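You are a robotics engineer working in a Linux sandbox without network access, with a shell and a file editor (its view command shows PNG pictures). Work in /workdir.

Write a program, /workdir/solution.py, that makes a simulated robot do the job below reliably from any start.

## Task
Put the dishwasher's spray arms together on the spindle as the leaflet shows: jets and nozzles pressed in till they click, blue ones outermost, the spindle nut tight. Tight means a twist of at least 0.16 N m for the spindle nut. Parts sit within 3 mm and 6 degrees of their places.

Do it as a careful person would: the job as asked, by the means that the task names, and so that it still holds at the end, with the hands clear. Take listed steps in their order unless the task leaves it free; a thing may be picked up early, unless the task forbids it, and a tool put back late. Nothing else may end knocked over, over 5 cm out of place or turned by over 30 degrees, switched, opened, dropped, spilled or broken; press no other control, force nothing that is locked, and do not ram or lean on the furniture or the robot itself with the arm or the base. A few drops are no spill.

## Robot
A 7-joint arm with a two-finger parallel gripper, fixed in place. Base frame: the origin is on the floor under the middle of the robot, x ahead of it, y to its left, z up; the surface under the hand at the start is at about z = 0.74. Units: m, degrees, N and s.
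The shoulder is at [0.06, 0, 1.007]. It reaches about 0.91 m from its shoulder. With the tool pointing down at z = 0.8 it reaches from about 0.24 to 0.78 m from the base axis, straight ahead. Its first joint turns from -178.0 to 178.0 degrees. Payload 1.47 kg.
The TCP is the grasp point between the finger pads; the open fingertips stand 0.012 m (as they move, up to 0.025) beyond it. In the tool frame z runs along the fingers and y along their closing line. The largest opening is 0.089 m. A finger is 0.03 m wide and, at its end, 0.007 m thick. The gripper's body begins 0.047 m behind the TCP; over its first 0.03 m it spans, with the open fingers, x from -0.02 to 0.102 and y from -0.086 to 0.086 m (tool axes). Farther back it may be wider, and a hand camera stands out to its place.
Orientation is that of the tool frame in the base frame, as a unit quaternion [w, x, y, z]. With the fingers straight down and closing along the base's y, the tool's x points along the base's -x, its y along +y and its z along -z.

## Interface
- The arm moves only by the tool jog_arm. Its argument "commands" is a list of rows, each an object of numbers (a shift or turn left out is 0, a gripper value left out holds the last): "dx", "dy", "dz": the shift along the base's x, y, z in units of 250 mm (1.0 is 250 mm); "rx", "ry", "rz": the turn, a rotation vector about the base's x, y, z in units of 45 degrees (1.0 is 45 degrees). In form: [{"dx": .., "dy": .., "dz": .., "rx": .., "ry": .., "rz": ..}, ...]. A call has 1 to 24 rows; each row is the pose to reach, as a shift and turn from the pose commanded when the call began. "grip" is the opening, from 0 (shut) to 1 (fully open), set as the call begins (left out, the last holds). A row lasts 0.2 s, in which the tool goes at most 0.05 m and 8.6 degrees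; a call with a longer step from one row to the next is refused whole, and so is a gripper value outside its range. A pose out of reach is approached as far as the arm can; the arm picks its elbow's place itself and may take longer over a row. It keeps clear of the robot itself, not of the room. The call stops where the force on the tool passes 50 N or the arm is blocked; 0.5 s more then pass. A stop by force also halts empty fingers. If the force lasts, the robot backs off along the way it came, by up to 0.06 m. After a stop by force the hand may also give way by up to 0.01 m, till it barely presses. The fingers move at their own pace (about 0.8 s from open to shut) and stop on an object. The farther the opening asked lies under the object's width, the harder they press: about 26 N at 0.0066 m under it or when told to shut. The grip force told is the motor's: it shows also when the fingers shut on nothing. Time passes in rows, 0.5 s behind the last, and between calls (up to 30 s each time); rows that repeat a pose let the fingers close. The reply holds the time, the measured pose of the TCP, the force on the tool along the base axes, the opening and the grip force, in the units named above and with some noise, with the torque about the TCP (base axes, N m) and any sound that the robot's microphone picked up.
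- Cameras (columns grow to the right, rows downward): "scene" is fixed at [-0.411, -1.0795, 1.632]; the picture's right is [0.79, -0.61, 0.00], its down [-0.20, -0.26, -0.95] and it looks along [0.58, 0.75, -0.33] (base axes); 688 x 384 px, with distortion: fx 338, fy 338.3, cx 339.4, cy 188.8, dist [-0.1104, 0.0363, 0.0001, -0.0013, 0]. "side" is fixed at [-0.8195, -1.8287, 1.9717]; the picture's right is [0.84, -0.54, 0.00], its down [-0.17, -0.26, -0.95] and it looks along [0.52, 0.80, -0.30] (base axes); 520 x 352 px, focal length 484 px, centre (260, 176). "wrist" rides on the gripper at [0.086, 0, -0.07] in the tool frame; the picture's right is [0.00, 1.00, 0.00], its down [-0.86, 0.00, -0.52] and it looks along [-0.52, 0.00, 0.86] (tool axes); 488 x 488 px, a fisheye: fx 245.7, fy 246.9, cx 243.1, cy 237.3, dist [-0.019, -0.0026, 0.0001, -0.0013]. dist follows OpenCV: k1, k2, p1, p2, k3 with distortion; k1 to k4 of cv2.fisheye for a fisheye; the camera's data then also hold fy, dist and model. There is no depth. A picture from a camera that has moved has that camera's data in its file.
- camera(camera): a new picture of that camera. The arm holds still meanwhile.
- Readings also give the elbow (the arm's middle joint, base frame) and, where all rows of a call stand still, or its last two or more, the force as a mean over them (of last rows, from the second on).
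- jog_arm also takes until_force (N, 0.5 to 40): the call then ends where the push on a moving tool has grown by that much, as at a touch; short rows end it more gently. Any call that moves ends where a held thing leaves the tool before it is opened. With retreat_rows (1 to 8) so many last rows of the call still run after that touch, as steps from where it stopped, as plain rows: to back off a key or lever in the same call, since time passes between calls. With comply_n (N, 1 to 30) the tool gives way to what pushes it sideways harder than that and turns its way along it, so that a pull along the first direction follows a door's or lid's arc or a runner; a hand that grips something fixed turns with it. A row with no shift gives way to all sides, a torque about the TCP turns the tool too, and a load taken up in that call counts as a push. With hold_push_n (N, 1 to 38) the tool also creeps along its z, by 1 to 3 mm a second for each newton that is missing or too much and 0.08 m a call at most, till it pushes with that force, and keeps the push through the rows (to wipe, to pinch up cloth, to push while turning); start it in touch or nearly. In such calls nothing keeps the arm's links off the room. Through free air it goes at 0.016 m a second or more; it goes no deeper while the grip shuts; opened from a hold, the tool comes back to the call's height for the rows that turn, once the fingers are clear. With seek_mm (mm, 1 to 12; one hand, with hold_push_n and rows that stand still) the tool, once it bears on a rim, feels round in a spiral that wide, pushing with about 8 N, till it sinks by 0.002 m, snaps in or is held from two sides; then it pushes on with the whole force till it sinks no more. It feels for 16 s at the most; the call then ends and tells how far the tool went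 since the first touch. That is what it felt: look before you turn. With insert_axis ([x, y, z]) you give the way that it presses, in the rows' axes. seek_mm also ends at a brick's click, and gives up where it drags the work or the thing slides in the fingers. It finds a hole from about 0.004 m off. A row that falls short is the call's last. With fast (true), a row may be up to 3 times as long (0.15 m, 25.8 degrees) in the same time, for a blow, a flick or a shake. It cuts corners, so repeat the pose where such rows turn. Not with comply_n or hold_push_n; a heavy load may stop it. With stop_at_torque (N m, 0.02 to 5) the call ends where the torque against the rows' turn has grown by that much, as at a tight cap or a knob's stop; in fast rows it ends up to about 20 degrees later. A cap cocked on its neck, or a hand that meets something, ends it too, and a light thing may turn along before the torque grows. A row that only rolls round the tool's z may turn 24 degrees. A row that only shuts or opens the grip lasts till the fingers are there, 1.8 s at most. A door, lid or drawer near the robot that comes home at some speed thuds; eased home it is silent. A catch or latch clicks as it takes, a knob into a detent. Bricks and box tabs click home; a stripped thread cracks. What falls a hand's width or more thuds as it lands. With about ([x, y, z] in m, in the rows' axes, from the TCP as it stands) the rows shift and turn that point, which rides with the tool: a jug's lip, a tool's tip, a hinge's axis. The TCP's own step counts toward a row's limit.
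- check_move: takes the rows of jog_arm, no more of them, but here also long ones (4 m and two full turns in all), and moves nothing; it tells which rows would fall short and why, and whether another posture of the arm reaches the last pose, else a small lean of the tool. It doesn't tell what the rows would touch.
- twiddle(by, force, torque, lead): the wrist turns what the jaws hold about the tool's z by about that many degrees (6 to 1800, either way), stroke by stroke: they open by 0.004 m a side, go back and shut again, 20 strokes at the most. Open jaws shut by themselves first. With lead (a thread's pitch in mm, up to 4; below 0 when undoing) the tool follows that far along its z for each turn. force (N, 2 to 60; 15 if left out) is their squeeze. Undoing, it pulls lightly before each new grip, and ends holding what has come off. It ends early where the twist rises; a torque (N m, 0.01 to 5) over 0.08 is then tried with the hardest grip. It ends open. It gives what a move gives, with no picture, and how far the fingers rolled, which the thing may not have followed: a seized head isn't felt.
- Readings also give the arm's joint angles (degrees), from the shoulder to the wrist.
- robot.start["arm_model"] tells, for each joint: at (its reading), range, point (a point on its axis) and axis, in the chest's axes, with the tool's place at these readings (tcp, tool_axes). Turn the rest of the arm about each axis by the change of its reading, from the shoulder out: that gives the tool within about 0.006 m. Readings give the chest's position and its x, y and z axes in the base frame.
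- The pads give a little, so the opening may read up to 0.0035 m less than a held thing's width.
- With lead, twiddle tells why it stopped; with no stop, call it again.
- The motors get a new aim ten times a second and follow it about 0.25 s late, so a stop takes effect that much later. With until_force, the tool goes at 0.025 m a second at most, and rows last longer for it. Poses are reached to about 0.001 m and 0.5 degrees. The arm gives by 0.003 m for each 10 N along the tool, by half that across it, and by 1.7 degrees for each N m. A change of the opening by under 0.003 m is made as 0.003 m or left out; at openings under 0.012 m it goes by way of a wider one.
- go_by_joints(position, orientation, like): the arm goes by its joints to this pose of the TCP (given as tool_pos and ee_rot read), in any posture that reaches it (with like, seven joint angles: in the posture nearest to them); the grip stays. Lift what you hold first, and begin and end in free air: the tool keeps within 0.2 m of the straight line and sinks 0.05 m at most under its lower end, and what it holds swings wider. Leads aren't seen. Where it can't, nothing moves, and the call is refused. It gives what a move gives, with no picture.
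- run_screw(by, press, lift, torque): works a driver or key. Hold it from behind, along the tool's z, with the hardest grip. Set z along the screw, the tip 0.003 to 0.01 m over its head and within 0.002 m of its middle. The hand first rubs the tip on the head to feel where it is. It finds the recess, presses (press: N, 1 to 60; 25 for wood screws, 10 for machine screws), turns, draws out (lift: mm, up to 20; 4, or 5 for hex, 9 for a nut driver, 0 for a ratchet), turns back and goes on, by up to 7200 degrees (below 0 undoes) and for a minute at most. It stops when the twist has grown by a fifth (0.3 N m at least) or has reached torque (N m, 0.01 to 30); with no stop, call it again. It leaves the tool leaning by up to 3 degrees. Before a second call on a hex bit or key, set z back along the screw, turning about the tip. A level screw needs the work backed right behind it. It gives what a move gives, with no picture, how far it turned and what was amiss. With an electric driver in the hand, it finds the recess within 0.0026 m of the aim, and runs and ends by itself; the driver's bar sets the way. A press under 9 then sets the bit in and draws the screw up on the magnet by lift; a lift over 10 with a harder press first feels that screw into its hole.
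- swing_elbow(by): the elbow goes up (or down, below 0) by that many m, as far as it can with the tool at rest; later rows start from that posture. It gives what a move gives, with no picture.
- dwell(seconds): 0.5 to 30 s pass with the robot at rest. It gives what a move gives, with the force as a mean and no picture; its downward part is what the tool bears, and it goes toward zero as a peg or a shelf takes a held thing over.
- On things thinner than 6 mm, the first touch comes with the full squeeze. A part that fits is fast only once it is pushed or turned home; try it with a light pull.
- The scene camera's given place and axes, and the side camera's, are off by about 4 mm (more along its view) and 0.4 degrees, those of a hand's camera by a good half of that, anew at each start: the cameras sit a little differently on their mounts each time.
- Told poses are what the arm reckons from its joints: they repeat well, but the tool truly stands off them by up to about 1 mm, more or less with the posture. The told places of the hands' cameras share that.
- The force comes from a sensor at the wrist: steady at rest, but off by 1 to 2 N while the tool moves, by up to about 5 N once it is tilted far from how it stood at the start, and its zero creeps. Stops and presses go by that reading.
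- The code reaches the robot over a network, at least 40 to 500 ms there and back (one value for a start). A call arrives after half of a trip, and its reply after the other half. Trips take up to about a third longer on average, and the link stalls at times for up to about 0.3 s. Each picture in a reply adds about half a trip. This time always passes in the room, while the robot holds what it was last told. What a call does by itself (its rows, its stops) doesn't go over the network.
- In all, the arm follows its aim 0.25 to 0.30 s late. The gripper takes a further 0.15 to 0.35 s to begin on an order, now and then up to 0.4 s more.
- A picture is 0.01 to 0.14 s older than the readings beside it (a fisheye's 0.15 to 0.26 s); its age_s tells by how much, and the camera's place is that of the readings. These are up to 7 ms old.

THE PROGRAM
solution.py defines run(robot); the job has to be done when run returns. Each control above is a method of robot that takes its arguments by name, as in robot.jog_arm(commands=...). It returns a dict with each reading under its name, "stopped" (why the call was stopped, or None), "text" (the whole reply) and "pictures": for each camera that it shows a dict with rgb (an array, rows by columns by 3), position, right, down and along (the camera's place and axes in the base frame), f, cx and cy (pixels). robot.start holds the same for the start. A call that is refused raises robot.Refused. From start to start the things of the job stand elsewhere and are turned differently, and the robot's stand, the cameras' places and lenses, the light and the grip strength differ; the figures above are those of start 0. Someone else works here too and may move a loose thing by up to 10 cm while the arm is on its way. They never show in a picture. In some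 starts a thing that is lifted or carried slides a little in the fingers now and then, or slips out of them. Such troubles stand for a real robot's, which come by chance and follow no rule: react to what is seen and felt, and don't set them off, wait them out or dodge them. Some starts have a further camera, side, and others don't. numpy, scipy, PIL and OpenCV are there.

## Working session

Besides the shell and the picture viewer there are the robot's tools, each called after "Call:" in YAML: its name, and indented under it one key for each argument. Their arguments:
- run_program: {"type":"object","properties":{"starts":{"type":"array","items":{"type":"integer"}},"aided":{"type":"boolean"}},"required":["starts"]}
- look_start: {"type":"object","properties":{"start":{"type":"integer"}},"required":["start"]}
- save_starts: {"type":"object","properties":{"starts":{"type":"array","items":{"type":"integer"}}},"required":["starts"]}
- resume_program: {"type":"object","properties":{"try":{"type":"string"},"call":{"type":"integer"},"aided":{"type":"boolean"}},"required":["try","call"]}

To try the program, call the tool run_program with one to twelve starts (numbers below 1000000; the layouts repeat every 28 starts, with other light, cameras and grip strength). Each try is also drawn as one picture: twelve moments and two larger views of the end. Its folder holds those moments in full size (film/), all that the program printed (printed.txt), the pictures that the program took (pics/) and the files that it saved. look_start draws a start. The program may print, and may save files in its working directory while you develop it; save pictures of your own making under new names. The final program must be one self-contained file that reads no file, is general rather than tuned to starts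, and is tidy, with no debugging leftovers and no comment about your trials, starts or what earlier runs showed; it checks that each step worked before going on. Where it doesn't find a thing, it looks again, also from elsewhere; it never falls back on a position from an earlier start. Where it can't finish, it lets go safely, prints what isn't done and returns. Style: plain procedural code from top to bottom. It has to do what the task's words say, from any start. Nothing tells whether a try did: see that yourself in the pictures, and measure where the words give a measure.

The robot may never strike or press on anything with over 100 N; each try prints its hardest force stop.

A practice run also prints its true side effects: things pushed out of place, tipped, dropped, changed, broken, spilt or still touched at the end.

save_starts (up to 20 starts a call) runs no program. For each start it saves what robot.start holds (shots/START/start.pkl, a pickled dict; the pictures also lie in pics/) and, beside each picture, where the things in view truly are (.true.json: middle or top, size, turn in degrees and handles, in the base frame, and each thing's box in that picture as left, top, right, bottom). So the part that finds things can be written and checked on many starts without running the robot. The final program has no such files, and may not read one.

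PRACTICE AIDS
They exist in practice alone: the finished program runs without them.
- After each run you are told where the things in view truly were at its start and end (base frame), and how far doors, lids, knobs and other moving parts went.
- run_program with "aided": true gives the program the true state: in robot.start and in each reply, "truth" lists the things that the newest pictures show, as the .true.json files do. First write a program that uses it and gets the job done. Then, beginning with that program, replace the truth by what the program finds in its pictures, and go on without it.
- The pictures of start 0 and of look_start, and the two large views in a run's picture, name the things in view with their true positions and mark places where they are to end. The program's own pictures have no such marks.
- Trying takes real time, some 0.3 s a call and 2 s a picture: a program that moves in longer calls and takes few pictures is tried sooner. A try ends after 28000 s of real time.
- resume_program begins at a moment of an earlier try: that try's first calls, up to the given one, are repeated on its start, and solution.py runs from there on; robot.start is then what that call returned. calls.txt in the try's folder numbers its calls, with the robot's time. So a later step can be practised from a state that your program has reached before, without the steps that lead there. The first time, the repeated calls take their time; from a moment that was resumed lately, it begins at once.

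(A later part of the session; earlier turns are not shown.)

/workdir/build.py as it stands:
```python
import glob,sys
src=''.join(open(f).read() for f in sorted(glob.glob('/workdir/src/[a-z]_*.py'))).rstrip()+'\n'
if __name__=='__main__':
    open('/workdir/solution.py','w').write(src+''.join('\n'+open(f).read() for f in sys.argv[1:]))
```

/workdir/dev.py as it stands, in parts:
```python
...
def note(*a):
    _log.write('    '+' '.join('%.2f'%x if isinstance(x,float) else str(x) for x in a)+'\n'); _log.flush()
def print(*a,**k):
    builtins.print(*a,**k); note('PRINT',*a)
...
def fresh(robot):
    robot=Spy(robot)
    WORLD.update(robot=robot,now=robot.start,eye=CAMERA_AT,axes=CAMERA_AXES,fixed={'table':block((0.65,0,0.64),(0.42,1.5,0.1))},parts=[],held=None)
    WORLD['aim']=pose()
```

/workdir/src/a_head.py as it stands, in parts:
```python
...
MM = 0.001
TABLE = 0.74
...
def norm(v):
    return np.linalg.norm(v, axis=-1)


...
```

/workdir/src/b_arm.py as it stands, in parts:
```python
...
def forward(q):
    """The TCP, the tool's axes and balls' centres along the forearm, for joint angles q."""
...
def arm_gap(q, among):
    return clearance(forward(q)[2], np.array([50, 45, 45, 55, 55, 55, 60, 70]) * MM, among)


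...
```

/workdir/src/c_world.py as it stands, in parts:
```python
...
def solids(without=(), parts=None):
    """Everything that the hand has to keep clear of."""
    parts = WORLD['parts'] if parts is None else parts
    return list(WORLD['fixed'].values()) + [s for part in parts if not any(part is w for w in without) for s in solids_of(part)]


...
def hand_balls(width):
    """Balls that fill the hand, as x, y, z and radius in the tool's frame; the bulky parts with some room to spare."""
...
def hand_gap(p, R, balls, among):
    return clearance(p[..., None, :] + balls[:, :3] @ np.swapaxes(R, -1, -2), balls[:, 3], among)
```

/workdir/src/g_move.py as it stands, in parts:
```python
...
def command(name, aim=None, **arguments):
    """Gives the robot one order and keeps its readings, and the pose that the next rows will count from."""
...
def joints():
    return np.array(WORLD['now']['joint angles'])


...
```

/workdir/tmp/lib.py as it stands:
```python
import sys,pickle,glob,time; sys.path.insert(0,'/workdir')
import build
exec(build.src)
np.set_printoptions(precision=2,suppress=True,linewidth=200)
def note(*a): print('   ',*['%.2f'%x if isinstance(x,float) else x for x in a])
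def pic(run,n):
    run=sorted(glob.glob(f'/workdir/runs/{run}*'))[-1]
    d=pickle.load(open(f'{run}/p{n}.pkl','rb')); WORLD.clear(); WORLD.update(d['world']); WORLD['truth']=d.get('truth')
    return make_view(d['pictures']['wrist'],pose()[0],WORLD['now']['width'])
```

```bash
cd /workdir; wc runs/019_*/log.txt; grep -n "STEP\|TAKE\|held\|true-est\|arm 0\|high\|PRINT\|REFUSED\|heard\|seated\|changed\|no room" runs/019_start9/log.txt | cut -c1-230 | head -150
```

```text
  146  1721 10780 runs/019_start1/log.txt
  137  1712 10888 runs/019_start4/log.txt
  757 10210 64787 runs/019_start9/log.txt
 1040 13643 86455 total
38:    STEP ('ring', None, None)
39:    TAKE ring [ 615.38 -244.33  744.7 ] axis [0. 0. 1.] tool [ 0.62  0.   -0.79] total 3.71 False
54:    held ring [0.68 0.57 0.23 0.06 0.1 ] [-0.27 -0.29 -0.19] [-0.11  0.01 -0.09] at [-14.24  -0.29  25.45] [ 61.45  -0.25 -78.89]
55:    true-est (tool) [0.4 0.  0.1] tilt true 0 est 0.3
58:    seated [ 0.32 -0.91 -0.2 ]
61:    STEP ('wide arm', None, None)
62:    TAKE nozzle [660.57  21.18 747.35] axis [ 0.87 -0.49 -0.  ] tool [ 0. -0. -1.] total 0.03 False
78:    TAKE nozzle [862.14 153.37 747.42] axis [ 0.03  1.   -0.  ] tool [ 0.66 -0.38 -0.64] total 3.17 True
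96:    TAKE wide arm [ 519.78 -248.53  739.42] axis [0. 0. 1.] tool [ 0.03  0.42 -0.91] total 0.58 False
112:    held wide arm [0.87 0.79 0.81 0.26 0.27] [-0.02 -0.11  0.08] [ 0.37  0.16 -0.08] at [-5.29 -0.11 30.48] [ 42.03   0.53 -90.74]
113:    true-est (tool) [-0.4  0.1 -0.3] tilt true 0 est 0.2
116:    seated [ 0.45  0.56 65.42]
119:    seated [-0.09  0.39 -0.45]
122:    STEP ('grey jet', 'wide arm', array([0.05, 0.  , 0.02]))
123:    TAKE grey jet [414.2  109.82 749.12] axis [-0.87 -0.49  0.  ] tool [-0. -0. -1.] total 4.49 False
141:    held grey jet [0.74 0.24 0.16 0.23 0.1 ] [-0.02 -0.28 -0.04] [ 0.01 -0.27 -0.68] at [-15.85  -0.28  17.75] [99.98 -1.19  1.86]
142:    true-est (tool) [1.3 0.5 0.2] tilt true 1 est 1.0
143:    arm 0.87 [-0.68  0.39  0.01] 89.22 [ 0.01 -0.15]
146:    high 1.89
147:107 225s line<press_in<run {'until_force': 20} [633.8 -57.1 816.3] e[ 1.7  0.4 40.4] F[-0.3, 0.1, 3.6] w18.0 stopped in row 9: touch; the commanded pose now lies on the row's line, as far along as the tool got ['heard: snap']
151:    STEP ('grey jet', 'wide arm', array([-0.05,  0.  ,  0.02]))
152:    TAKE grey jet [409.03  38.52 748.95] axis [-0.62 -0.79 -0.01] tool [-0. -0. -1.] total 3.13 False
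171:    held grey jet [0.62 0.3  0.04 0.2  0.11] [-0.36 -0.5  -0.38] [-0.   -0.1  -0.02] at [-16.68  -0.5   17.11] [100.    -0.04  -0.71]
172:    true-est (tool) [0.5 1.2 0.9] tilt true 2 est 0.1
173:    arm 0.89 [-0.16 -0.5  -0.18] 92.19 [-0.05 -0.12]
176:    high 2.24
177:130 265s line<press_in<run {'until_force': 20} [ 637.7 -155.7  816.4] e[ 3.1  0.9 39.5] F[-0.3, -0.3, 2.3] w18.0 stopped in row 10: touch; the commanded pose now lies on the row's line, as far along as the tool got ['heard: sn
181:    STEP ('grey jet', 'wide arm', array([0.1 , 0.  , 0.02]))
182:    TAKE grey jet [594.42 -15.96 748.92] axis [ 0.15  0.99 -0.01] tool [-0.  0. -1.] total 1.48 False
199:    TAKE grey jet [500.75 -84.61 748.53] axis [-0.    1.   -0.01] tool [-0.  0. -1.] total 2.23 False
217:    held grey jet [0.59 0.24 0.04 0.12 0.09] [-0.1  -0.05 -0.1 ] [-0.   -0.33  0.02] at [-16.44  -0.05  17.76] [99.96  0.03  2.68]
218:    true-est (tool) [-0.1  0.  -0.1] tilt true 1 est 0.6
219:    arm 0.69 [ 0.21 -1.25  0.39] 90.34 [-0.38 -0.29]
222:    high 9.64
225:    held grey jet [0.7  0.27 0.09 0.13 0.08] [-0.08 -0.21 -0.05] [ 0.01  0.21 -0.27] at [-16.16  -0.25  17.39] [99.97 -0.45  2.31]
226:    true-est (tool) [-0.6 -0.2 -0.2] tilt true 2 est 2.1
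227:    arm 0.72 [ 0.39 -1.28  0.57] 89.95 [-0.31 -0.34]
230:    high 9.56
233:    held grey jet [0.67 0.16 0.1  0.18 0.06] [-0.02 -0.12  0.01] [ 0.02  0.21 -0.63] at [-15.73  -0.36  17.02] [99.97 -1.55  1.94]
234:    true-est (tool) [-1.3 -0.1  1.1] tilt true 2 est 2.1
235:    arm 0.72 [ 0.02 -1.39  0.57] 89.61 [-0.3  -0.21]
238:    high 10.23
241:    held grey jet [0.68 0.19 0.12 0.2  0.1 ] [-0.03  0.02 -0.  ] [ 0.01  0.31 -0.49] at [-15.99  -0.35  17.21] [99.96 -2.41  1.41]
242:    true-est (tool) [-1.1  0.2  0.9] tilt true 1 est 2.3
243:    arm 0.70 [ 0.2  -1.06  0.7 ] 89.29 [-0.32 -0.2 ]
244:    PRINT grey jet: the grey jet does not find its hole
272:    STEP ('grey jet', 'wide arm', array([0.1 , 0.  , 0.02]))
273:    TAKE grey jet [500.3  -63.07 749.14] axis [ 1.    0.01 -0.  ] tool [ 0.  0. -1.] total 2.18 False
285:    REFUSED go_by_joints it found no way there; nothing moved [-97.1862305561743, 52.255419482645436, 97.01720109361639, 131.3444138523713, 165.14757735296135, 25.446893531721578, 141.0] [-41.8  23.4  37.6 118.6  82.6  52.8  6
286:    PRINT grey jet: the robot refused go_by_joints: it found no way there; nothing moved
311:    STEP ('grey jet', 'wide arm', array([0.1 , 0.  , 0.02]))
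312:    TAKE grey jet [456.89 118.   748.74] axis [-0.5  -0.87 -0.01] tool [-0. -0. -1.] total 2.28 False
327:    held grey jet [0.7  0.26 0.05 0.2  0.08] [-0.25 -0.29 -0.25] [-0.    0.14 -0.85] at [-17.12  -0.29  17.23] [99.99 -1.48 -0.55]
328:    true-est (tool) [0.9 0.9 0.4] tilt true 1 est 1.2
329:    arm 0.54 [-0.3  -0.36 -0.07] 89.56 [-0.03 -0.12]
332:    high 1.95
333:253 484s line<press_in<run {'until_force': 20} [637.8  -8.3 813.9] e[ 4.   0.9 39.2] F[-0.5, 0.2, 3.8] w17.6 stopped in row 11: touch; the commanded pose now lies on the row's line, as far along as the tool got ['heard: snap']
337:    STEP ('grey jet', 'wide arm', array([-0.1 ,  0.  ,  0.02]))
338:    TAKE grey jet [809.75 136.47 748.89] axis [-0.78  0.63 -0.  ] tool [ 0.33 -0.27 -0.91] total 0.69 False
358:    TAKE grey jet [460.23 134.97 748.99] axis [-0.87  0.5   0.02] tool [ 0.08 -0.04 -1.  ] total 1.31 False
373:    held grey jet [0.46 0.16 0.15 0.22 0.18] [-0.49  0.2  -0.55] [ 0.02 -0.04  0.23] at [-17.17   0.2   19.33] [99.71  0.41 -7.64]
374:    true-est (tool) [-0.7 -0.4  0.8] tilt true 1 est 0.5
375:    arm 0.66 [ 0.06 -0.87 -0.16] 89.88 [ 0.11 -0.08]
378:    high 3.08
379:290 552s line<press_in<run {'until_force': 20} [ 638.3 -214.8  815.3] e[ 3.7 -0.3 36.9] F[0.0, 0.2, 3.0] w18.0 stopped in row 11: touch; the commanded pose now lies on the row's line, as far along as the tool got ['heard: snap
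383:    STEP ('blue jet', 'wide arm', array([0.15, 0.  , 0.02]))
384:    TAKE blue jet [662.35 317.09 748.75] axis [ 0.85  0.52 -0.  ] tool [-0.05  0.09 -0.99] total 1.86 False
402:    held blue jet [0.66 0.21 0.2  0.23 0.23] [-0.19 -0.23 -0.19] [ 0.01 -0.28 -0.67] at [-17.    -0.23  19.33] [99.98 -1.17  1.65]
403:    true-est (tool) [-0.   0.6  0.3] tilt true 1 est 0.7
404:    arm 0.60 [ 0.45 -0.55  0.3 ] 90.38 [-0.32  0.02]
407:    high 5.59
410:    held blue jet [0.51 0.27 0.22 0.28 0.2 ] [-0.18 -0.37 -0.18] [ 0.01  0.2  -0.23] at [-14.17  -0.55  16.52] [99.98 -1.58  1.29]
411:    true-est (tool) [-2.8  0.7  2.1] tilt true 3 est 2.1
412:    arm 0.52 [ 0.18 -0.97  0.37] 90.29 [-0.16 -0.01]
415:    high 13.66
418:    held blue jet [0.68 0.25 0.21 0.31 0.12] [0.1  0.3  0.13] [ 0.   -0.03 -0.35] at [-17.08  -0.31  19.28] [99.97 -2.2   1.35]
419:    true-est (tool) [0.1 0.2 0.3] tilt true 2 est 1.9
420:    arm 0.59 [ 0.23 -1.1   0.21] 90.40 [-0.26 -0.01]
423:    high 2.74
425:321 602s line<press_in<run {'until_force': 27} [645.1  63.1 811.6] e[ 1.1 -0.3 37.9] F[0.1, 1.2, 5.3] w17.6 stopped in row 10: touch; the commanded pose now lies on the row's line, as far along as the tool got ['heard: snap']
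429:    STEP ('blue jet', 'wide arm', array([-0.15,  0.  ,  0.02]))
430:    TAKE blue jet [769.03  59.16 748.96] axis [ 0.2  -0.98  0.02] tool [ 0. -0. -1.] total 2.08 False
444:    REFUSED go_by_joints it found no way there; nothing moved [-52.25279847739677, 52.370749674914975, 6.430896470112463, 76.67258285462682, 78.06200207897683, 95.69716865724253, -129.0] [ 2.  33.   2.4 66.1 -1.5 80.8 83.7]
445:    PRINT blue jet: the robot refused go_by_joints: it found no way there; nothing moved
469:    STEP ('blue jet', 'wide arm', array([-0.15,  0.  ,  0.02]))
470:    TAKE blue jet [503.85 -63.55 749.09] axis [ 0.01 -1.   -0.01] tool [ 0. -0. -1.] total 0.85 False
486:    held blue jet [0.57 0.34 0.1  0.2  0.24] [-0.3   0.24 -0.34] [ 0.   -0.14  0.02] at [-17.01   0.24  16.76] [99.99  0.03 -1.68]
487:    true-est (tool) [0.4 0.1 0.5] tilt true 1 est 0.2
488:    arm 0.55 [-0.23 -0.04  0.03] 90.18 [ 0.01 -0.08]
491:    high 1.65
492:376 700s line<press_in<run {'until_force': 20} [ 645.6 -269.1  810. ] e[ 5.5 -0.8 38.4] F[-0.2, -0.1, 5.4] w17.6 stopped in row 13: touch; the commanded pose now lies on the row's line, as far along as the tool got ['heard: sn
496:    STEP ('spacer', None, None)
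497:    TAKE spacer [ 576.98 -482.33  751.7 ] axis [0. 0. 1.] tool [ 0.  0. -1.] total 0.26 False
514:    held spacer [0.62 0.27 0.21 0.25 0.1 ] [-0.1  -0.06  0.02] [0.08 0.53 0.  ] at [-0.43 -0.06 26.99] [  -0.92    0.13 -100.  ]
515:    true-est (tool) [ 1.4  0.1 -0.8] tilt true 0 est 0.5
518:    seated [ 0.32 -0.96 -1.29]
521:    STEP ('narrow arm', None, None)
522:    TAKE narrow arm [ 728.36 -166.66  739.25] axis [0. 0. 1.] tool [-0.03 -0.08 -1.  ] total 0.16 False
538:    held narrow arm [0.75 0.32 0.49 0.26 0.31] [-0.14 -0.06  0.06] [0.01 0.08 0.17] at [ 1.29 -0.06 27.16] [ -8.89  -0.01 -99.6 ]
539:    true-est (tool) [-0.7  0.5  0.1] tilt true 0 est 0.1
542:    seated [ 0.28 -0.15  0.13]
545:    STEP ('nozzle', 'narrow arm', array([0.06, 0.  , 0.01]))
546:    TAKE nozzle [501.72  17.25 747.48] axis [ 0.85 -0.53  0.01] tool [ 0. -0. -1.] total 1.18 False
562:    held nozzle [0.75 0.37 0.17 0.18 0.18] [-0.23  0.11 -0.26] [ 0.   -0.61  0.64] at [-16.76   0.11  17.76] [99.99  1.11  0.97]
563:    true-est (tool) [-0.1 -0.1  0.3] tilt true 0 est 0.9
564:    arm 0.90 [-0.13 -0.82  0.01] 60.09 [-0.12  0.22]
567:    high 6.36
570:    held nozzle [0.62 0.36 0.25 0.33 0.19] [-0.35  0.36 -0.41] [-0.   -0.14  0.33] at [-14.08   0.51  14.73] [99.98  1.69  1.22]
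571:    true-est (tool) [-2.5 -0.4  3.6] tilt true 2 est 1.3
572:    arm 0.89 [-0.15 -0.52  0.07] 58.29 [0.59 0.11]
575:    high 11.46
578:    held nozzle [0.7  0.27 0.29 0.31 0.16] [ 0.38 -0.2   0.45] [-0.01  0.3   0.79] at [-15.19   0.29  16.46] [99.95  3.07  0.69]
579:    true-est (tool) [-2.3 -0.6  2.4] tilt true 3 est 1.3
580:    arm 0.90 [-0.23 -0.35  0.01] 57.90 [-0.09  0.13]
583:    high 6.74
586:    held nozzle [0.59 0.34 0.21 0.27 0.24] [-0.24  0.12 -0.25] [-0.01  0.15  0.06] at [-12.4    0.44  13.59] [99.95  3.17  0.42]
587:    true-est (tool) [-4.2 -0.8  4.8] tilt true 3 est 1.8
588:    arm 0.89 [-0.37 -0.47 -0.05] 57.73 [0.68 0.17]
589:    PRINT nozzle: the nozzle does not find its hole
617:    STEP ('nozzle', 'narrow arm', array([0.06, 0.  , 0.01]))
618:    TAKE nozzle [496.7  -40.54 747.42] axis [ 0.86 -0.51 -0.02] tool [ 0. -0. -1.] total 1.50 False
633:    held nozzle [0.75 0.21 0.2  0.3  0.23] [-0.11  0.17 -0.1 ] [-0.01 -0.16  0.5 ] at [-16.52   0.17  18.41] [99.98  0.88  1.74]
634:    true-est (tool) [-0.4 -0.5  0.6] tilt true 1 est 1.4
635:    arm 0.89 [-0.51 -0.12 -0.01] 57.83 [-0.1   0.18]
638:    high 5.21
641:    held nozzle [0.57 0.32 0.3  0.4  0.22] [-0.39  0.42 -0.45] [-0.   -0.01  0.04] at [-13.9    0.63  15.33] [99.98  0.94  1.76]
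642:    true-est (tool) [-2.6 -1.1  4.3] tilt true 3 est 1.7
643:    arm 0.90 [-0.25 -0.59 -0.02] 56.63 [0.25 0.18]
646:    high 11.77
649:    held nozzle [0.71 0.2  0.24 0.26 0.2 ] [ 0.39 -0.32  0.47] [-0.01  0.37  0.26] at [-15.33   0.3   17.37] [99.98  1.39  1.12]
650:    true-est (tool) [-1.1 -0.3  2. ] tilt true 3 est 1.8
651:    arm 0.89 [-0.39 -0.1  -0.04] 56.00 [-0.35  0.14]
654:    high 8.22
657:    held nozzle [0.61 0.34 0.29 0.39 0.27] [0.08 0.13 0.11] [-0.01  0.19  0.54] at [-13.43   0.45  15.89] [99.97  2.33  0.78]
658:    true-est (tool) [-2.9 -0.9  3.2] tilt true 2 est 1.0
659:    arm 0.66 [ 0.15 -0.42  0.08] 56.81 [-1.47 -0.24]
660:    PRINT nozzle: the nozzle does not find its hole
688:    STEP ('nozzle', 'narrow arm', array([0.06, 0.  , 0.01]))
689:    TAKE nozzle [497.47 -42.11 747.54] axis [ 0.86 -0.51 -0.01] tool [ 0. -0. -1.] total 1.37 False
704:    held nozzle [0.79 0.35 0.23 0.24 0.2 ] [-0.15  0.08 -0.14] [-0.01  0.04  0.69] at [-17.26   0.08  18.08] [99.98  1.2   1.37]
705:    true-est (tool) [-0.6 -0.3  0. ] tilt true 2 est 1.3
706:    arm 0.87 [-0.12 -0.78  0.02] 55.65 [-0.25  0.24]
709:    high 8.00
712:    held nozzle [0.69 0.3  0.22 0.27 0.22] [-0.09  0.11 -0.09] [-0.01 -0.09  0.98] at [-15.3    0.22  16.22] [99.95  2.92  1.53]
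713:    true-est (tool) [-1.5 -0.8  2.5] tilt true 2 est 0.9
714:    arm 0.83 [-0.29 -0.61  0.02] 55.87 [-0.24  0.21]
717:    high 11.71
720:    held nozzle [0.72 0.26 0.19 0.24 0.19] [ 0.01 -0.06 -0.01] [ 0.02 -0.73  0.16] at [-17.06   0.13  17.73] [99.91  3.2   2.8 ]
721:    true-est (tool) [ 0.2 -0.9  0.3] tilt true 3 est 1.4
722:    arm 0.88 [-0.34 -0.54  0.02] 56.34 [-0.11  0.16]
```

```bash
cd /workdir && sed -n '111,120p;213,232p;280,286p;440,445p;556,576p' runs/019_start9/log.txt | cut -c1-330; echo; tail -22 runs/019_start4/log.txt | cut -c1-260; grep "cpu" runs/019_start9/log.txt | tail -1
```

```text
82 PIC look<carry<thread_on cpu 31
    held wide arm [0.87 0.79 0.81 0.26 0.27] [-0.02 -0.11  0.08] [ 0.37  0.16 -0.08] at [-5.29 -0.11 30.48] [ 42.03   0.53 -90.74]
    true-est (tool) [-0.4  0.1 -0.3] tilt true 0 est 0.2
83 161s line<thread_on<run  [ 650.4 -112.6  903.7] e[ 0.6  0.1 -0.2] F[0.4, -0.3, -2.2] w36.0  
84 163s line<thread_on<run {'until_force': 7} [ 650.3 -112.1  880.3] e[ 0.5  0.6 68.4] F[0.1, -0.1, -2.2] w36.0 stopped in row 7: touch; the commanded pose now lies on the row's line, as far along as the tool got 
    seated [ 0.45  0.56 65.42]
85 185s thread_on<run<<module> {'hold_push_n': 6, 'seek_mm': 4, 'insert_axis': [0, 0, -1]} [ 649.7 -112.3  814.4] e F[0.3, -3.4, 2.6] w36.0  ['the tool went since the first touch: [-0.0005, 0.0004, -0.0002]']
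86 187s line<thread_on<run {'until_force': 7} [ 649.7 -112.4  814.4] e[ 0.  -0.1  2.6] F[-2.1, -3.0, 7.4] w36.0  
    seated [-0.09  0.39 -0.45]
87 189s grip<let_go<thread_on  [ 649.3 -112.3  814.5] e[-0.4  0.   2.7] F[0.4, -0.2, 0.2] w47.6  
161 320s by_joints<by_joints<travel  [ 471.6 -211.7  783.5] e[ 0.1 -1.   1.8] F[-2.4, 0.3, 8.6] w17.6   q[  26.   34.  -28.  133.  -83.   57. -109.]
162 322s by_joints<by_joints<travel  [631.8  -4.9 940.7] e[ 0.2 -0.4  0.7] F[0.2, 0.1, 0.4] w17.6   q[  86.   73.  -79.  142. -167.   56. -115.]
163 324s line<travel<carry  [632.   -4.9 844.2] e[ 0.4 -0.4  0.2] F[0.5, 0.1, 0.4] w17.6  
164 PIC look<carry<press_in cpu 41
    held grey jet [0.59 0.24 0.04 0.12 0.09] [-0.1  -0.05 -0.1 ] [-0.   -0.33  0.02] at [-16.44  -0.05  17.76] [99.96  0.03  2.68]
    true-est (tool) [-0.1  0.  -0.1] tilt true 1 est 0.6
    arm 0.69 [ 0.21 -1.25  0.39] 90.34 [-0.38 -0.29]
165 326s line<press_in<run  [631.8  -5.8 832.9] e[ 0.6 -0.6  0.2] F[0.2, -0.1, 0.5] w17.6  
166 328s line<press_in<run {'until_force': 5} [631.7  -4.9 822.8] e[0.5 0.3 9.6] F[0.3, 0.1, 0.3] w17.6 stopped in row 6: touch; the commanded pose now lies on the row's line, as far along as the tool got 
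    high 9.64
167 329s line<press_in<run  [631.4  -5.9 843.3] e[-0.3 -1.   0. ] F[0.3, -0.1, 0.1] w17.6  
168 PIC look<press_in<run cpu 41
    held grey jet [0.7  0.27 0.09 0.13 0.08] [-0.08 -0.21 -0.05] [ 0.01  0.21 -0.27] at [-16.16  -0.25  17.39] [99.97 -0.45  2.31]
    true-est (tool) [-0.6 -0.2 -0.2] tilt true 2 est 2.1
    arm 0.72 [ 0.39 -1.28  0.57] 89.95 [-0.31 -0.34]
169 331s line<press_in<run  [632.2  -6.1 832.6] e[-0.2 -0.5 -0.2] F[0.1, 0.0, 0.6] w17.6  
170 333s line<press_in<run {'until_force': 5} [632.5  -5.7 822.8] e[ 0.1 -0.1  9.5] F[0.2, 0.3, 0.2] w17.6 stopped in row 6: touch; the commanded pose now lies on the row's line, as far along as the tool got 
    high 9.56
171 334s line<press_in<run  [631.5  -7.1 843.6] e[-1.  -1.4  0.3] F[0.0, 0.0, 0.2] w17.6  
172 PIC look<press_in<run cpu 41
    beside 0.89 [-0.14  0.01 -0.11] 0.34
210 399s grip<take<fetch  [514.8 -63.4 766.1] e[-0.3 -0.1  0.1] F[0.0, 0.0, 0.5] w18.0  
211 400s line<take<fetch  [514.9 -63.8 796.6] e[-0.2 -0.5  0.6] F[0.1, 0.2, 0.6] w18.0  
212 403s line<travel<carry  [ 514.5  -64.  1060. ] e[-0.4 -0.2 -0. ] F[0.3, 0.2, 0.5] w18.0  
213 407s by_joints<by_joints<travel  [636.1 106.7 938.4] e[-0.2 -0.1  0.1] F[0.1, 0.1, 0.1] w18.0   q[-42.  23.  38. 119.  83.  53.  67.]
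    REFUSED go_by_joints it found no way there; nothing moved [-97.1862305561743, 52.255419482645436, 97.01720109361639, 131.3444138523713, 165.14757735296135, 25.446893531721578, 141.0] [-41.8  23.4  37.6 118.6  82.6  52.8  67. ]
    PRINT grey jet: the robot refused go_by_joints: it found no way there; nothing moved
    beside 0.99 [-0.17  0.09  0.04] 0.84
334 621s grip<take<fetch  [771.   44.  766.1] e[-0.3 -0.2  0.1] F[0.0, 0.3, 0.8] w17.6  
335 622s line<take<fetch  [771.5  43.5 796.1] e[ 0.2 -0.7  0.1] F[0.0, -0.1, 0.6] w17.6  
336 625s line<travel<carry  [689.6  38.7 999.9] e[-0.5 -0.2 -0.1] F[-0.1, 0.1, 0.6] w17.6  
    REFUSED go_by_joints it found no way there; nothing moved [-52.25279847739677, 52.370749674914975, 6.430896470112463, 76.67258285462682, 78.06200207897683, 95.69716865724253, -129.0] [ 2.  33.   2.4 66.1 -1.5 80.8 83.7]
    PRINT blue jet: the robot refused go_by_joints: it found no way there; nothing moved
424 774s line<take<fetch  [514.6  10.4 796.3] e[-0.1  0.1  0.3] F[0.1, 0.2, 1.1] w14.8  
425 776s line<travel<carry  [514.6  10.  940.2] e[-0.  -0.4  0.2] F[0.3, 0.3, 1.0] w14.8  
426 778s by_joints<by_joints<travel  [ 509.8 -107.1  874.8] e[-0.2 -0.4  0.5] F[-0.1, 0.4, 1.2] w14.8   q[-12.  19.  23. 122. -64.  78.  85.]
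427 780s by_joints<by_joints<travel  [668.4 -38.9 939.9] e[ 0.2  0.2 -0.1] F[0.5, 0.5, 1.0] w14.8   q[ -28.   38.   50.  121. -126.   97.  139.]
428 781s line<travel<carry  [668.3 -39.3 888.4] e[ 0.1 -0.2 -0.1] F[0.6, 0.7, 1.1] w14.8  
429 PIC look<carry<press_in cpu 79
    held nozzle [0.75 0.37 0.17 0.18 0.18] [-0.23  0.11 -0.26] [ 0.   -0.61  0.64] at [-16.76   0.11  17.76] [99.99  1.11  0.97]
    true-est (tool) [-0.1 -0.1  0.3] tilt true 0 est 0.9
    arm 0.90 [-0.13 -0.82  0.01] 60.09 [-0.12  0.22]
430 783s line<press_in<run  [668.7 -39.3 877.4] e[ 0.2 -0.1  0.1] F[0.3, 0.5, 1.2] w14.8  
431 785s line<press_in<run {'until_force': 5} [669.4 -39.  866.3] e[0.9 0.2 6.3] F[0.4, 0.7, 1.7] w14.8 stopped in row 7: touch; the commanded pose now lies on the row's line, as far along as the tool got 
    high 6.36
432 786s line<press_in<run  [669.4 -39.4 884.7] e[ 0.  -0.4  0.1] F[0.2, 0.3, 1.1] w14.8  
433 PIC look<press_in<run cpu 80
    held nozzle [0.62 0.36 0.25 0.33 0.19] [-0.35  0.36 -0.41] [-0.   -0.14  0.33] at [-14.08   0.51  14.73] [99.98  1.69  1.22]
    true-est (tool) [-2.5 -0.4  3.6] tilt true 2 est 1.3
    arm 0.89 [-0.15 -0.52  0.07] 58.29 [0.59 0.11]
434 788s line<press_in<run  [671.8 -42.2 875.2] e[-0.4 -0.1 -0.2] F[0.5, 0.4, 1.1] w14.8  
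435 790s line<press_in<run {'until_force': 5} [672.7 -42.5 869.5] e[ 0.5 -0.4 11.4] F[0.5, 0.2, 2.5] w14.8 stopped in row 5: touch; the commanded pose now lies on the row's line, as far along as the tool got 
    high 11.46
436 791s line<press_in<run  [671.8 -42.1 887.5] e[-0.9  0.4 -0.3] F[0.3, 0.6, 1.1] w14.8  

85 165s line<thread_on<run  [650.2  87.1 903.2] e[ 0.3 -0.2 -0. ] F[0.1, -0.1, -2.1] w36.1  
86 170s line<thread_on<run {'until_force': 7} [650.2  87.7 814.4] e[0.3 0.4 3.2] F[-2.1, -1.2, 3.4] w36.1  
    seated [0.19 0.36 0.18]
87 171s grip<let_go<thread_on  [650.   87.8 814.5] e[0.1 0.5 3.3] F[0.3, -0.2, 0.1] w47.6  
88 172s line<thread_on<run  [650.4  87.8 844.6] e[0.4 0.  0.1] F[0.1, -0.4, 0.1] w47.6  
    STEP ('grey jet', 'wide arm', array([0.05, 0.  , 0.02]))
    TAKE grey jet [522.5  123.07 748.99] axis [ 0.11 -0.99 -0.01] tool [ 0. -0. -1.] total 2.32 False
89 174s grip<take<fetch  [650.3  87.8 844.3] e[ 0.3  0.  -0.2] F[0.0, -0.4, 0.3] w31.6  
90 176s line<travel<take  [650.4  87.6 940.6] e[ 0.1 -0.2  0.6] F[0.6, -0.3, 0.2] w31.6  
91 181s by_joints<travel<take  [524.5 108.5 939.8] e[ 0.4 -0.1 -0.2] F[0.3, 0.4, -0.3] w31.6   q[ 18.   3.  -4. 118.   0.  59.  96.]
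92 182s line<travel<take  [524.1 108.9 826.1] e[-0.   0.3  0.1] F[0.6, -0.2, -0.3] w31.6  
93 PIC look<take<fetch cpu 41
94 185s line<take<fetch  [523.9 108.1 800.9] e[-0.3  0.1 -0.1] F[0.2, 0.1, 0.1] w31.6  
95 187s line<take<fetch {'until_force': 5} [523.9 108.5 766.2] e[-0.3  0.5  0.2] F[0.5, -0.3, -0.2] w31.6  
96 PIC look<take<fetch cpu 42
    beside 0.97 [-0.06  0.21 -0.18] 0.32
97 189s grip<take<fetch  [523.8 108.4 766.2] e[-0.4  0.4  0.2] F[0.5, -0.4, 0.0] w17.9  
98 190s line<take<fetch  [524.1 108.2 796.5] e[-0.1  0.2  0.5] F[0.3, 0.3, 0.2] w17.9  
99 193s line<travel<carry  [444.2  92.2 999.8] e[-0.2  0.5 -0.2] F[0.4, -0.1, -0.4] w17.9  
100 196s by_joints<by_joints<travel  [495.4  17.1 914.7] e[-89.7  33.   35. ] F[-0.9, 2.7, -2.3] w0.0 the held thing left the tool; the commanded pose is now the measured one ['heard: thud'] q[ 26.  20. -26. 101.   4.  87.   9.]
    PRINT grey jet: the held thing left the tool; the commanded pose is now the measured one
101 197s line<recover<run  [496.8  13.3 948.4] e[ 1.4 -3.8  3.7] F[0.0, 0.0, -0.1] w0.0  
571 PIC look<scan<survey cpu 92
```

```bash
cd /workdir && sed -n '23,38p;58,146p' runs/019_start1/log.txt | grep -v "scan<survey" | cut -c1-200
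```

```text
    wide arm [-96.  -2.  -0.] Rz 1.00 m 0.00
    narrow arm [94. 41.  0.] Rz 1.00 m 0.00
    ring [ -35. -134.    5.] Rz 1.00 m 1.78
    blue jet [ 52. 343.   9.] Rz -0.01 m 1.77
    blue jet [-176.  -22.    9.] Rz 0.00 m 1.76
    grey jet [-206.  258.    9.] Rz -0.01 m 1.69
    spacer [-198. -207.   12.] Rz 1.00 m 1.69
    nozzle [ 50. 392.   7.] Rz -0.02 m 1.68
    grey jet [-16.  78.   9.] Rz 0.00 m 1.67
    nozzle [-224.  178.    7.] Rz -0.01 m 1.67
    grey jet [-226.  -53.    9.] Rz -0.01 m 1.66
    nozzle [-18. 137.   8.] Rz -0.00 m 1.66
    nozzle [-146.  183.    8.] Rz -0.00 m 1.65
    nut [  77. -244.    9.] Rz 1.00 m 1.49
    grey jet [ 70. -10.   9.] Rz 0.01 m 1.35
    STEP ('ring', None, None)
    seated [ 0.07 -0.17 74.8 ]
38 72s thread_on<run<<module> {'hold_push_n': 6, 'seek_mm': 4, 'insert_axis': [0, 0, -1]} [ 647.2 -107.9  804.6] e F[-0.2, 0.1, 0.4] w35.2 stopped in row 2: it sank and bears again, or is held from tw
39 73s line<thread_on<run {'until_force': 7} [ 647.4 -107.9  804.5] e[0.2 0.  2.7] F[-2.3, 0.8, 5.0] w35.2  
    seated [ 0.21  0.07 -0.26]
40 75s grip<let_go<thread_on  [ 647.2 -108.   804.5] e[ 0.  -0.1  2.7] F[-0.2, 0.0, 0.0] w47.3  
41 76s line<thread_on<run  [ 647.4 -108.   834.2] e[ 0.2  0.  -0.3] F[0.0, 0.0, -0.2] w47.3  
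    STEP ('wide arm', None, None)
    TAKE grey jet [634.91 -27.37 749.03] axis [0.95 0.31 0.  ] tool [ 0.  0. -1.] total 0.02 False
42 83s grip<take<move_aside  [ 647.3 -108.2  834. ] e[ 0.1 -0.2 -0.5] F[0.1, 0.3, -0.4] w31.9  
43 85s line<travel<take  [ 647.  -108.1  939.6] e[-0.3  0.1 -0.4] F[-0.2, -0.3, -0.1] w31.9  
44 87s by_joints<travel<take  [639.5 -25.7 939.3] e[ 0.2  0.3 -0.7] F[-0.3, -0.1, -0.2] w31.9   q[  8.  23. -13.  92.   6.  66. -24.]
45 88s line<travel<take  [638.7 -25.9 825.8] e[-0.6  0.1 -0.2] F[0.2, -0.2, -0.1] w31.9  
46 PIC look<take<move_aside cpu 22
    PRINT wide arm: the grey jet is no longer where it was
47 90s line<recover<run  [638.5 -25.8 856.1] e[-0.2  0.1  0.3] F[-0.2, -0.1, -0.1] w31.9  
49 93s line<travel<scan  [638.2 -25.9 900. ] e[-0.2 -0.1  0. ] F[0.3, 0.1, -0.2] w88.9  
50 96s by_joints<travel<scan  [ 616.8 -404.8  940. ] e[ 0.9  0.4 -0.7] F[0.0, 0.1, 0.0] w88.9   q[-30.  37. -12.  74.  19.  59. -48.]
    STEP ('wide arm', None, None)
    TAKE nozzle [632.46  31.93 747.54] axis [-0.51 -0.86 -0.01] tool [-0. -0. -1.] total 0.02 False
66 128s grip<take<move_aside  [ 420.9 -405.   937.6] e[0.2 0.2 0.2] F[-0.2, 0.0, -0.4] w29.3  
67 131s by_joints<by_joints<travel  [ 586.7 -223.4 1043.3] e[0.7 0.2 0.1] F[-0.1, -0.2, -0.2] w29.3   q[ 36.   4. -59. 109.  -1.  47.  37.]
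68 134s by_joints<by_joints<travel  [629.7  27.7 825.8] e[-0.1  0.1 -0.2] F[0.0, -0.2, 0.1] w29.3   q[ 11.  29. -10. 103.   6.  49. 120.]
69 PIC look<take<move_aside cpu 36
70 135s line<take<move_aside  [628.8  27.5 801.3] e[-0.1  0.2  0.3] F[0.2, -0.3, 0.0] w29.3  
71 138s line<take<move_aside {'until_force': 5} [629.   27.6 766.5] e[0.1 0.3 0.5] F[0.0, -0.2, 0.2] w29.3  
72 PIC look<take<move_aside cpu 36
    beside 0.79 [-0.02 -0.06  0.19] 0.97
73 140s grip<take<move_aside  [629.   27.5 766.6] e[0.1 0.2 0.6] F[-0.2, -0.1, 0.3] w14.7  
74 141s line<take<move_aside  [629.   27.  796.4] e[ 0.1 -0.3  0.4] F[-0.2, -0.6, -0.3] w14.7  
75 143s by_joints<travel<lay_down  [457.   -9.3 801.7] e[-0.6 -0.   0.3] F[-0.2, 0.0, -0.1] w14.7   q[ 13.   4. -14. 144.   2.  32. 118.]
76 PIC look<lay_down<move_aside cpu 37
77 147s line<lay_down<move_aside {'until_force': 5} [458.1  -9.  766.5] e[0.5 0.3 1.1] F[0.3, -0.2, 0.4] w14.7 stopped in row 10: touch; the commanded pose now lies on the row's line, as far along as 
78 148s grip<let_go<lay_down  [458.1  -9.  766.5] e[0. 0. 0.] F[0.1, -0.2, 0.1] w26.4  
79 149s line<lay_down<move_aside  [458.1  -9.1 806.5] e[ 0.  -0.1  0. ] F[0.2, 0.0, -0.2] w26.4  
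    PRINT wide arm: the hand cannot get at the grey jet
80 159s line<recover<run  [457.7  -9.3 836.3] e[-0.4 -0.2 -0.2] F[0.3, 0.0, -0.1] w26.4  
82 165s by_joints<travel<scan  [ 616.2 -405.5  940.9] e[ 0.3 -0.3  0.2] F[0.3, -0.4, -0.1] w88.4   q[-37.  36.  -2.  74.  12.  58. -44.]
    STEP ('wide arm', None, None)
    PRINT wide arm: the hand cannot get at the grey jet
98 206s line<recover<run  [ 421.2 -405.1  968.5] e[0.4 0.2 0.6] F[-0.1, -0.3, 0.0] w88.4  
100 208s by_joints<travel<scan  [ 616.1 -404.8  941.2] e[0.2 0.4 0.5] F[0.2, -0.3, -0.4] w88.4   q[-24.  38. -22.  73.  26.  61. -51.]
```

```bash
cd /workdir && cat > tmp/t15.py <<'E'
exec(open('/workdir/tmp/lib.py').read())
pic('019_start9',164)
def info(a,b):
    Q=np.linspace(a,b,21); P,R,L=forward(Q)
    print('dev',norm(P-np.linspace(P[0],P[-1],21)).max().round(3),'z',P[:,2].round(3)[::2]); print(' gap',(hand_gap(P,R,hand_balls(0.018),solids())/MM).round()[::2],(arm_gap(Q,solids())/MM).round()[::2]); print(' toolz',R[::4,:,2].round(2).tolist()); print(P[::4].round(2).tolist())
info([-41.8,23.4,37.6,118.6,82.6,52.8,67.],[-97.186,52.255,97.017,131.344,165.147,25.447,141.0])
info([2,33,2.4,66.1,-1.5,80.8,83.7],[-52.25,52.37,6.43,76.67,78.06,95.7,-129.0])
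q=np.array([26,34,-28,133,-83,57,-109.]); p,R,_=forward(q); print(p,R, hand_gap(p,R,hand_balls(0.018),solids()))
B=hand_balls(0.018); z=(p+B[:,:3]@R.T)[:,2]-B[:,3]-TABLE; print(B[z.argsort()[:3]]/MM,np.sort(z)[:3]/MM)
E
python3 tmp/t15.py; grep -n "^15[6-9] \|^16[0-2] " runs/019_start9/log.txt | cut -c1-200; grep -n "go_by\|by_joints" runs/019_start9/log.txt | awk '{print $1,$2,$4,$5,$6,$7}' | sed 's/.*\[/[/' | head -0; grep "by_joints" runs/019_*/log.txt | grep -o "F\[[^]]*\]" | sort -t, -k3 -n | tail -3
```

```text
dev 0.051 z [0.94 0.94 0.94 0.95 0.95 0.96 0.97 0.99 1.01 1.03 1.06]
 gap [50. 50. 50. 50. 50. 50. 50. 50. 50. 50. 50.] [50. 50. 50. 50. 50. 50. 50. 50. 50. 50. 50.]
 toolz [[0.43, 0.85, -0.31], [0.62, 0.77, -0.15], [0.77, 0.63, -0.05], [0.88, 0.47, -0.01], [0.94, 0.33, 0.0], [0.97, 0.24, 0.0]]
[[0.64, 0.11, 0.94], [0.66, 0.09, 0.94], [0.67, 0.06, 0.95], [0.67, 0.04, 0.97], [0.66, 0.01, 1.01], [0.63, -0.01, 1.06]]
dev 0.069 z [1.   0.97 0.95 0.93 0.92 0.92 0.92 0.92 0.93 0.93 0.94]
 gap [50. 50. 50. 50. 50. 38. 26. 27. 50. 50. 50.] [50. 50. 50. 50. 50. 50. 50. 50. 50. 50. 50.]
 toolz [[0.0, -0.0, -1.0], [-0.11, 0.29, -0.95], [-0.09, 0.59, -0.8], [0.07, 0.82, -0.57], [0.32, 0.9, -0.3], [0.59, 0.8, -0.01]]
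[[0.69, 0.04, 1.0], [0.67, -0.01, 0.95], [0.66, -0.05, 0.92], [0.66, -0.1, 0.92], [0.65, -0.17, 0.92], [0.64, -0.27, 0.94]]
[ 0.47 -0.22  0.78] [[-1.   -0.04  0.09]
 [-0.1   0.31 -0.95]
 [ 0.01 -0.95 -0.31]] -0.0006098848034027451
[[  0.  40. -66.  25.]
 [  0.  36. -50.  18.]
 [ -8.  34. -36.  13.]] [-0.61  5.17  7.6 ]
207:156 312s line<take<fetch {'until_force': 5} [503.7 -70.9 766.2] e[ 0.3 -0.8  0.2] F[0.4, 0.3, 0.7] w31.6  
208:157 PIC look<take<fetch cpu 40
210:158 314s grip<take<fetch  [503.7 -70.8 766.3] e[ 0.3 -0.7  0.3] F[0.4, 0.5, 0.6] w17.6  
211:159 315s line<take<fetch  [503.4 -69.9 796.1] e[-0.   0.2  0.1] F[0.3, 0.0, 0.4] w17.6  
212:160 317s line<travel<carry  [503.5 -69.8 940.3] e[0.1 0.1 0.3] F[0.4, 0.1, 0.6] w17.6  
213:161 320s by_joints<by_joints<travel  [ 471.6 -211.7  783.5] e[ 0.1 -1.   1.8] F[-2.4, 0.3, 8.6] w17.6   q[  26.   34.  -28.  133.  -83.   57. -109.]
214:162 322s by_joints<by_joints<travel  [631.8  -4.9 940.7] e[ 0.2 -0.4  0.7] F[0.2, 0.1, 0.4] w17.6   q[  86.   73.  -79.  142. -167.   56. -115.]
F[0.5, 0.3, 1.6]
F[0.1, -0.1, 1.7]
F[-2.4, 0.3, 8.6]
```

```bash
cd /workdir && cat > p.py <<'E'
def go(q,tag,like=True):
    q=np.array(q,float); p,R,_=forward(q); x,y,z,w=map(float,Rotation.from_matrix(R).as_quat())
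    try:
        command('go_by_joints',(p,R),position=p.tolist(),orientation=[w,x,y,z],**({'like':q.tolist()} if like else {})); note(tag,'ok',q,'diff',joints()-q); return True
    except Trouble as t: note(tag,'NO',q); return False
def run(robot):
    fresh(robot); note([j['range'] for j in robot.start['arm_model']['joints']] if 'joints' in robot.start['arm_model'] else robot.start['arm_model'])
    A=np.array([2,33,2.4,66.1,-1.5,80.8,83.7]); B=np.array([-52.25,52.37,6.43,76.67,78.06,95.7,-129.0])
    go([0,0,0,100,0,80,0],'home'); go(A,'A')
    if not go(B,'B'):
        go(B,'B again')
        for k in (1,2,3,4): go(A+(B-A)*k/4,'B part %d'%k)
    go([-20,10,0,100,30,80,-40],'home')
    A=np.array([-41.8,23.4,37.6,118.6,82.6,52.8,67.]); B=np.array([-97.186,52.255,97.017,131.344,165.147,25.447,141.0])
    go(A,'A')
    if not go(B,'B'):
        for k in (1,2,3,4): go(A+(B-A)*k/4,'B part %d'%k)
    go(A,'A'); go([0,0,0,100,0,80,0],'home')
    for q in ([0,0,0,100,0,80,160],[0,0,0,100,0,80,-160],[40,0,-40,100,0,80,0],[-40,3,40,100,0,80,0],[-40,20,40,100,0,80,0],[40,20,-40,100,0,80,0]): go(q,'x')
E
python3 build.py dev.py p.py
```

```text
(no output)
```

Call:
run_program:
  starts: [9]
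  aided: true

```text
start 9: the program ran to its end; ended at 46 s after 14 calls; force stops 0; side effects: none; picture: runs/020_start9/film.png
truly, at the start (base frame, m): bearing ring middle [0.615, -0.245, 0.745], turned -171.0 degrees; wide wash arm middle [0.52, -0.249, 0.752], turned -94.0 degrees; spacer sleeve middle [0.577, -0.482, 0.752], turned 136.0 degrees; narrow rinse arm middle [0.728, -0.167, 0.749], turned -111.0 degrees; blue drive jet middle [0.769, 0.059, 0.749], turned 64.0 degrees; grey wash jet middle [0.414, 0.109, 0.749], turned 29.0 degrees; grey wash jet middle [0.81, 0.136, 0.749], turned -40.0 degrees; grey wash jet middle [0.409, 0.038, 0.749], turned 51.0 degrees; grey wash jet middle [0.594, -0.016, 0.749], turned -99.0 degrees; blue drive jet middle [0.662, 0.317, 0.749], turned -141.0 degrees; brass rinse nozzle middle [0.692, 0.257, 0.747], turned 175.0 degrees; brass rinse nozzle middle [0.576, 0.058, 0.747], turned 16.0 degrees; spindle nut middle [0.66, -0.405, 0.749], turned 13.0 degrees; red knob middle [0.55, 0.385, 0.754], turned -90.0 degrees; lock collar middle [0.55, 0.465, 0.749], turned -90.0 degrees; portion ring middle [0.64, 0.385, 0.746], turned -90.0 degrees
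truly, at the end (base frame, m): bearing ring middle [0.615, -0.245, 0.745], turned -171.0 degrees; wide wash arm middle [0.52, -0.249, 0.752], turned -94.0 degrees; spacer sleeve middle [0.577, -0.482, 0.752], turned 136.0 degrees; narrow rinse arm middle [0.728, -0.167, 0.749], turned -111.0 degrees; grey wash jet middle [0.414, 0.109, 0.749], turned 29.0 degrees; grey wash jet middle [0.409, 0.038, 0.749], turned 51.0 degrees; grey wash jet middle [0.594, -0.016, 0.749], turned -99.0 degrees; brass rinse nozzle middle [0.661, 0.021, 0.747], turned 152.0 degrees; brass rinse nozzle middle [0.576, 0.058, 0.747], turned 16.0 degrees; spindle nut middle [0.66, -0.405, 0.749], turned 13.0 degrees; spray arm leaflet middle [0.914, -0.105, 0.873], turned -90.0 degrees
```

```bash
cd /workdir && cat runs/020_start9/log.txt | cut -c1-420
```

```text
    {'at': [43.45, -16.13, -4.32, 116.29, -1.19, 79.87, -140.45], 'range': [[-175.0, 175.0], [-116.0, 118.0], [-175.0, 175.0], [-3.0, 181.0], [-175.0, 175.0], [-95.0, 178.0], [-175.0, 175.0]], 'point': [[0.06, 0.0, 0.0], [0.06, 0.0, 0.0], [0.0009, -0.056, 0.2815], [0.0401, -0.0243, 0.296], [0.3118, 0.1977, 0.3116], [0.3118, 0.1977, 0.3116], [0.3703, 0.246, 0.2145]], 'axis': [[0.0, 0.0, 1.0], [-0.6878, 0.7259, 0.0], [
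1 4s go<run<<module>  [ 539.4   -0.3 1069.8] e[ 0.1 -0.3 -0.2] F[0.6, 0.2, -0.4] w88.8   q[ 14.   0. -14. 100.   0.  80.   0.]
    home ok [  0.   0.   0. 100.   0.  80.   0.] diff [ 14.3   0.  -14.3   0.    0.    0.    0.3]
2 6s go<run<<module>  [ 689.7   38.1 1000.2] e[ 0.3 -0.1  0.2] F[0.2, 0.2, 0.2] w88.8   q[ 2. 33.  2. 66. -1. 81. 83.]
    A ok [ 2.  33.   2.4 66.1 -1.5 80.8 83.7] diff [ 0.5 -0.1 -0.8  0.   0.6 -0.1 -0.4]
3 11s go<run<<module>  [ 639.6 -267.8  939.9] e[-0.2  0.4 -0.1] F[0.2, -0.2, 0.4] w88.8   q[ -54.   52.    9.   77.   76.   94. -129.]
    B ok [ -52.25   52.37    6.43   76.67   78.06   95.7  -129.  ] diff [-1.65 -0.07  2.67  0.43 -1.56 -1.4   0.  ]
4 14s go<run<<module>  [ 562.9  -60.4 1014.7] e[-0.1  0.4 -0.1] F[-0.1, 0.5, 0.3] w88.8   q[-20.  10.  -0. 100.  30.  80. -40.]
    home ok [-20.  10.   0. 100.  30.  80. -40.] diff [ 0.4  0.  -0.4  0.1  0.1  0.  -0.4]
5 17s go<run<<module>  [636.8 106.2 938.5] e[0.5 0.1 0. ] F[0.9, 0.2, 0.1] w88.8   q[-40.  23.  36. 119.  83.  53.  67.]
    A ok [-41.8  23.4  37.6 118.6  82.6  52.8  67. ] diff [ 1.6 -0.5 -1.8  0.   0.7  0.5  0. ]
6 20s go<run<<module>  [ 634.3   -9.7 1060. ] e[-0.   0.1 -0. ] F[0.3, 0.1, -0.1] w88.8   q[-97.  54.  97. 131. 166.  25. 138.]
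    B ok [-97.19  52.26  97.02 131.34 165.15  25.45 141.  ] diff [ 0.39  2.14 -0.22 -0.34  0.85 -0.65 -2.7 ]
7 22s go<run<<module>  [636.6 105.7 938.8] e[ 0.3 -0.4  0.3] F[0.3, 0.3, 0.4] w88.8   q[-41.  23.  36. 118.  83.  53.  67.]
    A ok [-41.8  23.4  37.6 118.6  82.6  52.8  67. ] diff [ 1.2 -0.4 -1.4 -0.1  0.3  0.5  0.1]
8 25s go<run<<module>  [ 539.2   -0.5 1070.3] e[-0.1 -0.5  0.3] F[0.4, 0.1, 0.2] w88.8   q[ -5.   0.   5. 100.   0.  80.  -0.]
    home ok [  0.   0.   0. 100.   0.  80.   0.] diff [-5.4  0.   5.3 -0.1  0.   0.  -0.3]
9 29s go<run<<module>  [ 539.5    0.4 1069.8] e[ 0.2  0.4 -0.2] F[0.4, 0.1, 0.3] w88.8   q[ -5.   0.   5. 100.  -0.  80. 160.]
    x ok [  0.   0.   0. 100.   0.  80. 160.] diff [-4.6  0.1  4.7 -0.1 -0.1  0.   0.1]
10 36s go<run<<module>  [ 539.1    0.5 1069.6] e[-0.2  0.5 -0.4] F[0.1, 0.2, 0.3] w88.8   q[  -4.    0.    4.  100.    0.   80. -160.]
    x ok [   0.    0.    0.  100.    0.   80. -160.] diff [-3.7  0.   3.7  0.1  0.2 -0.1 -0.1]
11 40s go<run<<module>  [ 539.5    0.5 1070.4] e[0.2 0.5 0.4] F[0.2, 0.2, 0.4] w88.8   q[ -3.   0.   3. 100.  -0.  80.   0.]
    x ok [ 40.   0. -40. 100.   0.  80.   0.] diff [-43.2   0.1  43.3  -0.2  -0.1   0.2   0.3]
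12 42s go<run<<module>  [ 541.2   -1.9 1050.7] e[-0.2 -0.1 -0. ] F[0.2, 0.1, 0.3] w88.8   q[-38.   3.  38. 100.   0.  80.   0.]
    x ok [-40.   3.  40. 100.   0.  80.   0.] diff [ 1.8  0.  -1.9 -0.1  0.   0.1  0. ]
13 43s go<run<<module>  [538.    0.3 940.3] e[-0.8 -0.1 -0.4] F[0.1, 0.3, 0.1] w88.8   q[-37.  19.  36. 100.   2.  80.  -1.]
    x ok [-40.  20.  40. 100.   0.  80.   0.] diff [ 3.4 -1.2 -4.2  0.4  1.7 -0.3 -1.4]
14 46s go<run<<module>  [538.6   0.1 940.6] e[-0.2  0.5 -0.1] F[0.0, 0.2, 0.3] w88.8   q[ 38.  20. -38. 100.  -1.  80.   1.]
    x ok [ 40.  20. -40. 100.   0.  80.   0.] diff [-1.9 -0.4  2.3 -0.1 -0.8  0.1  0.7]
```

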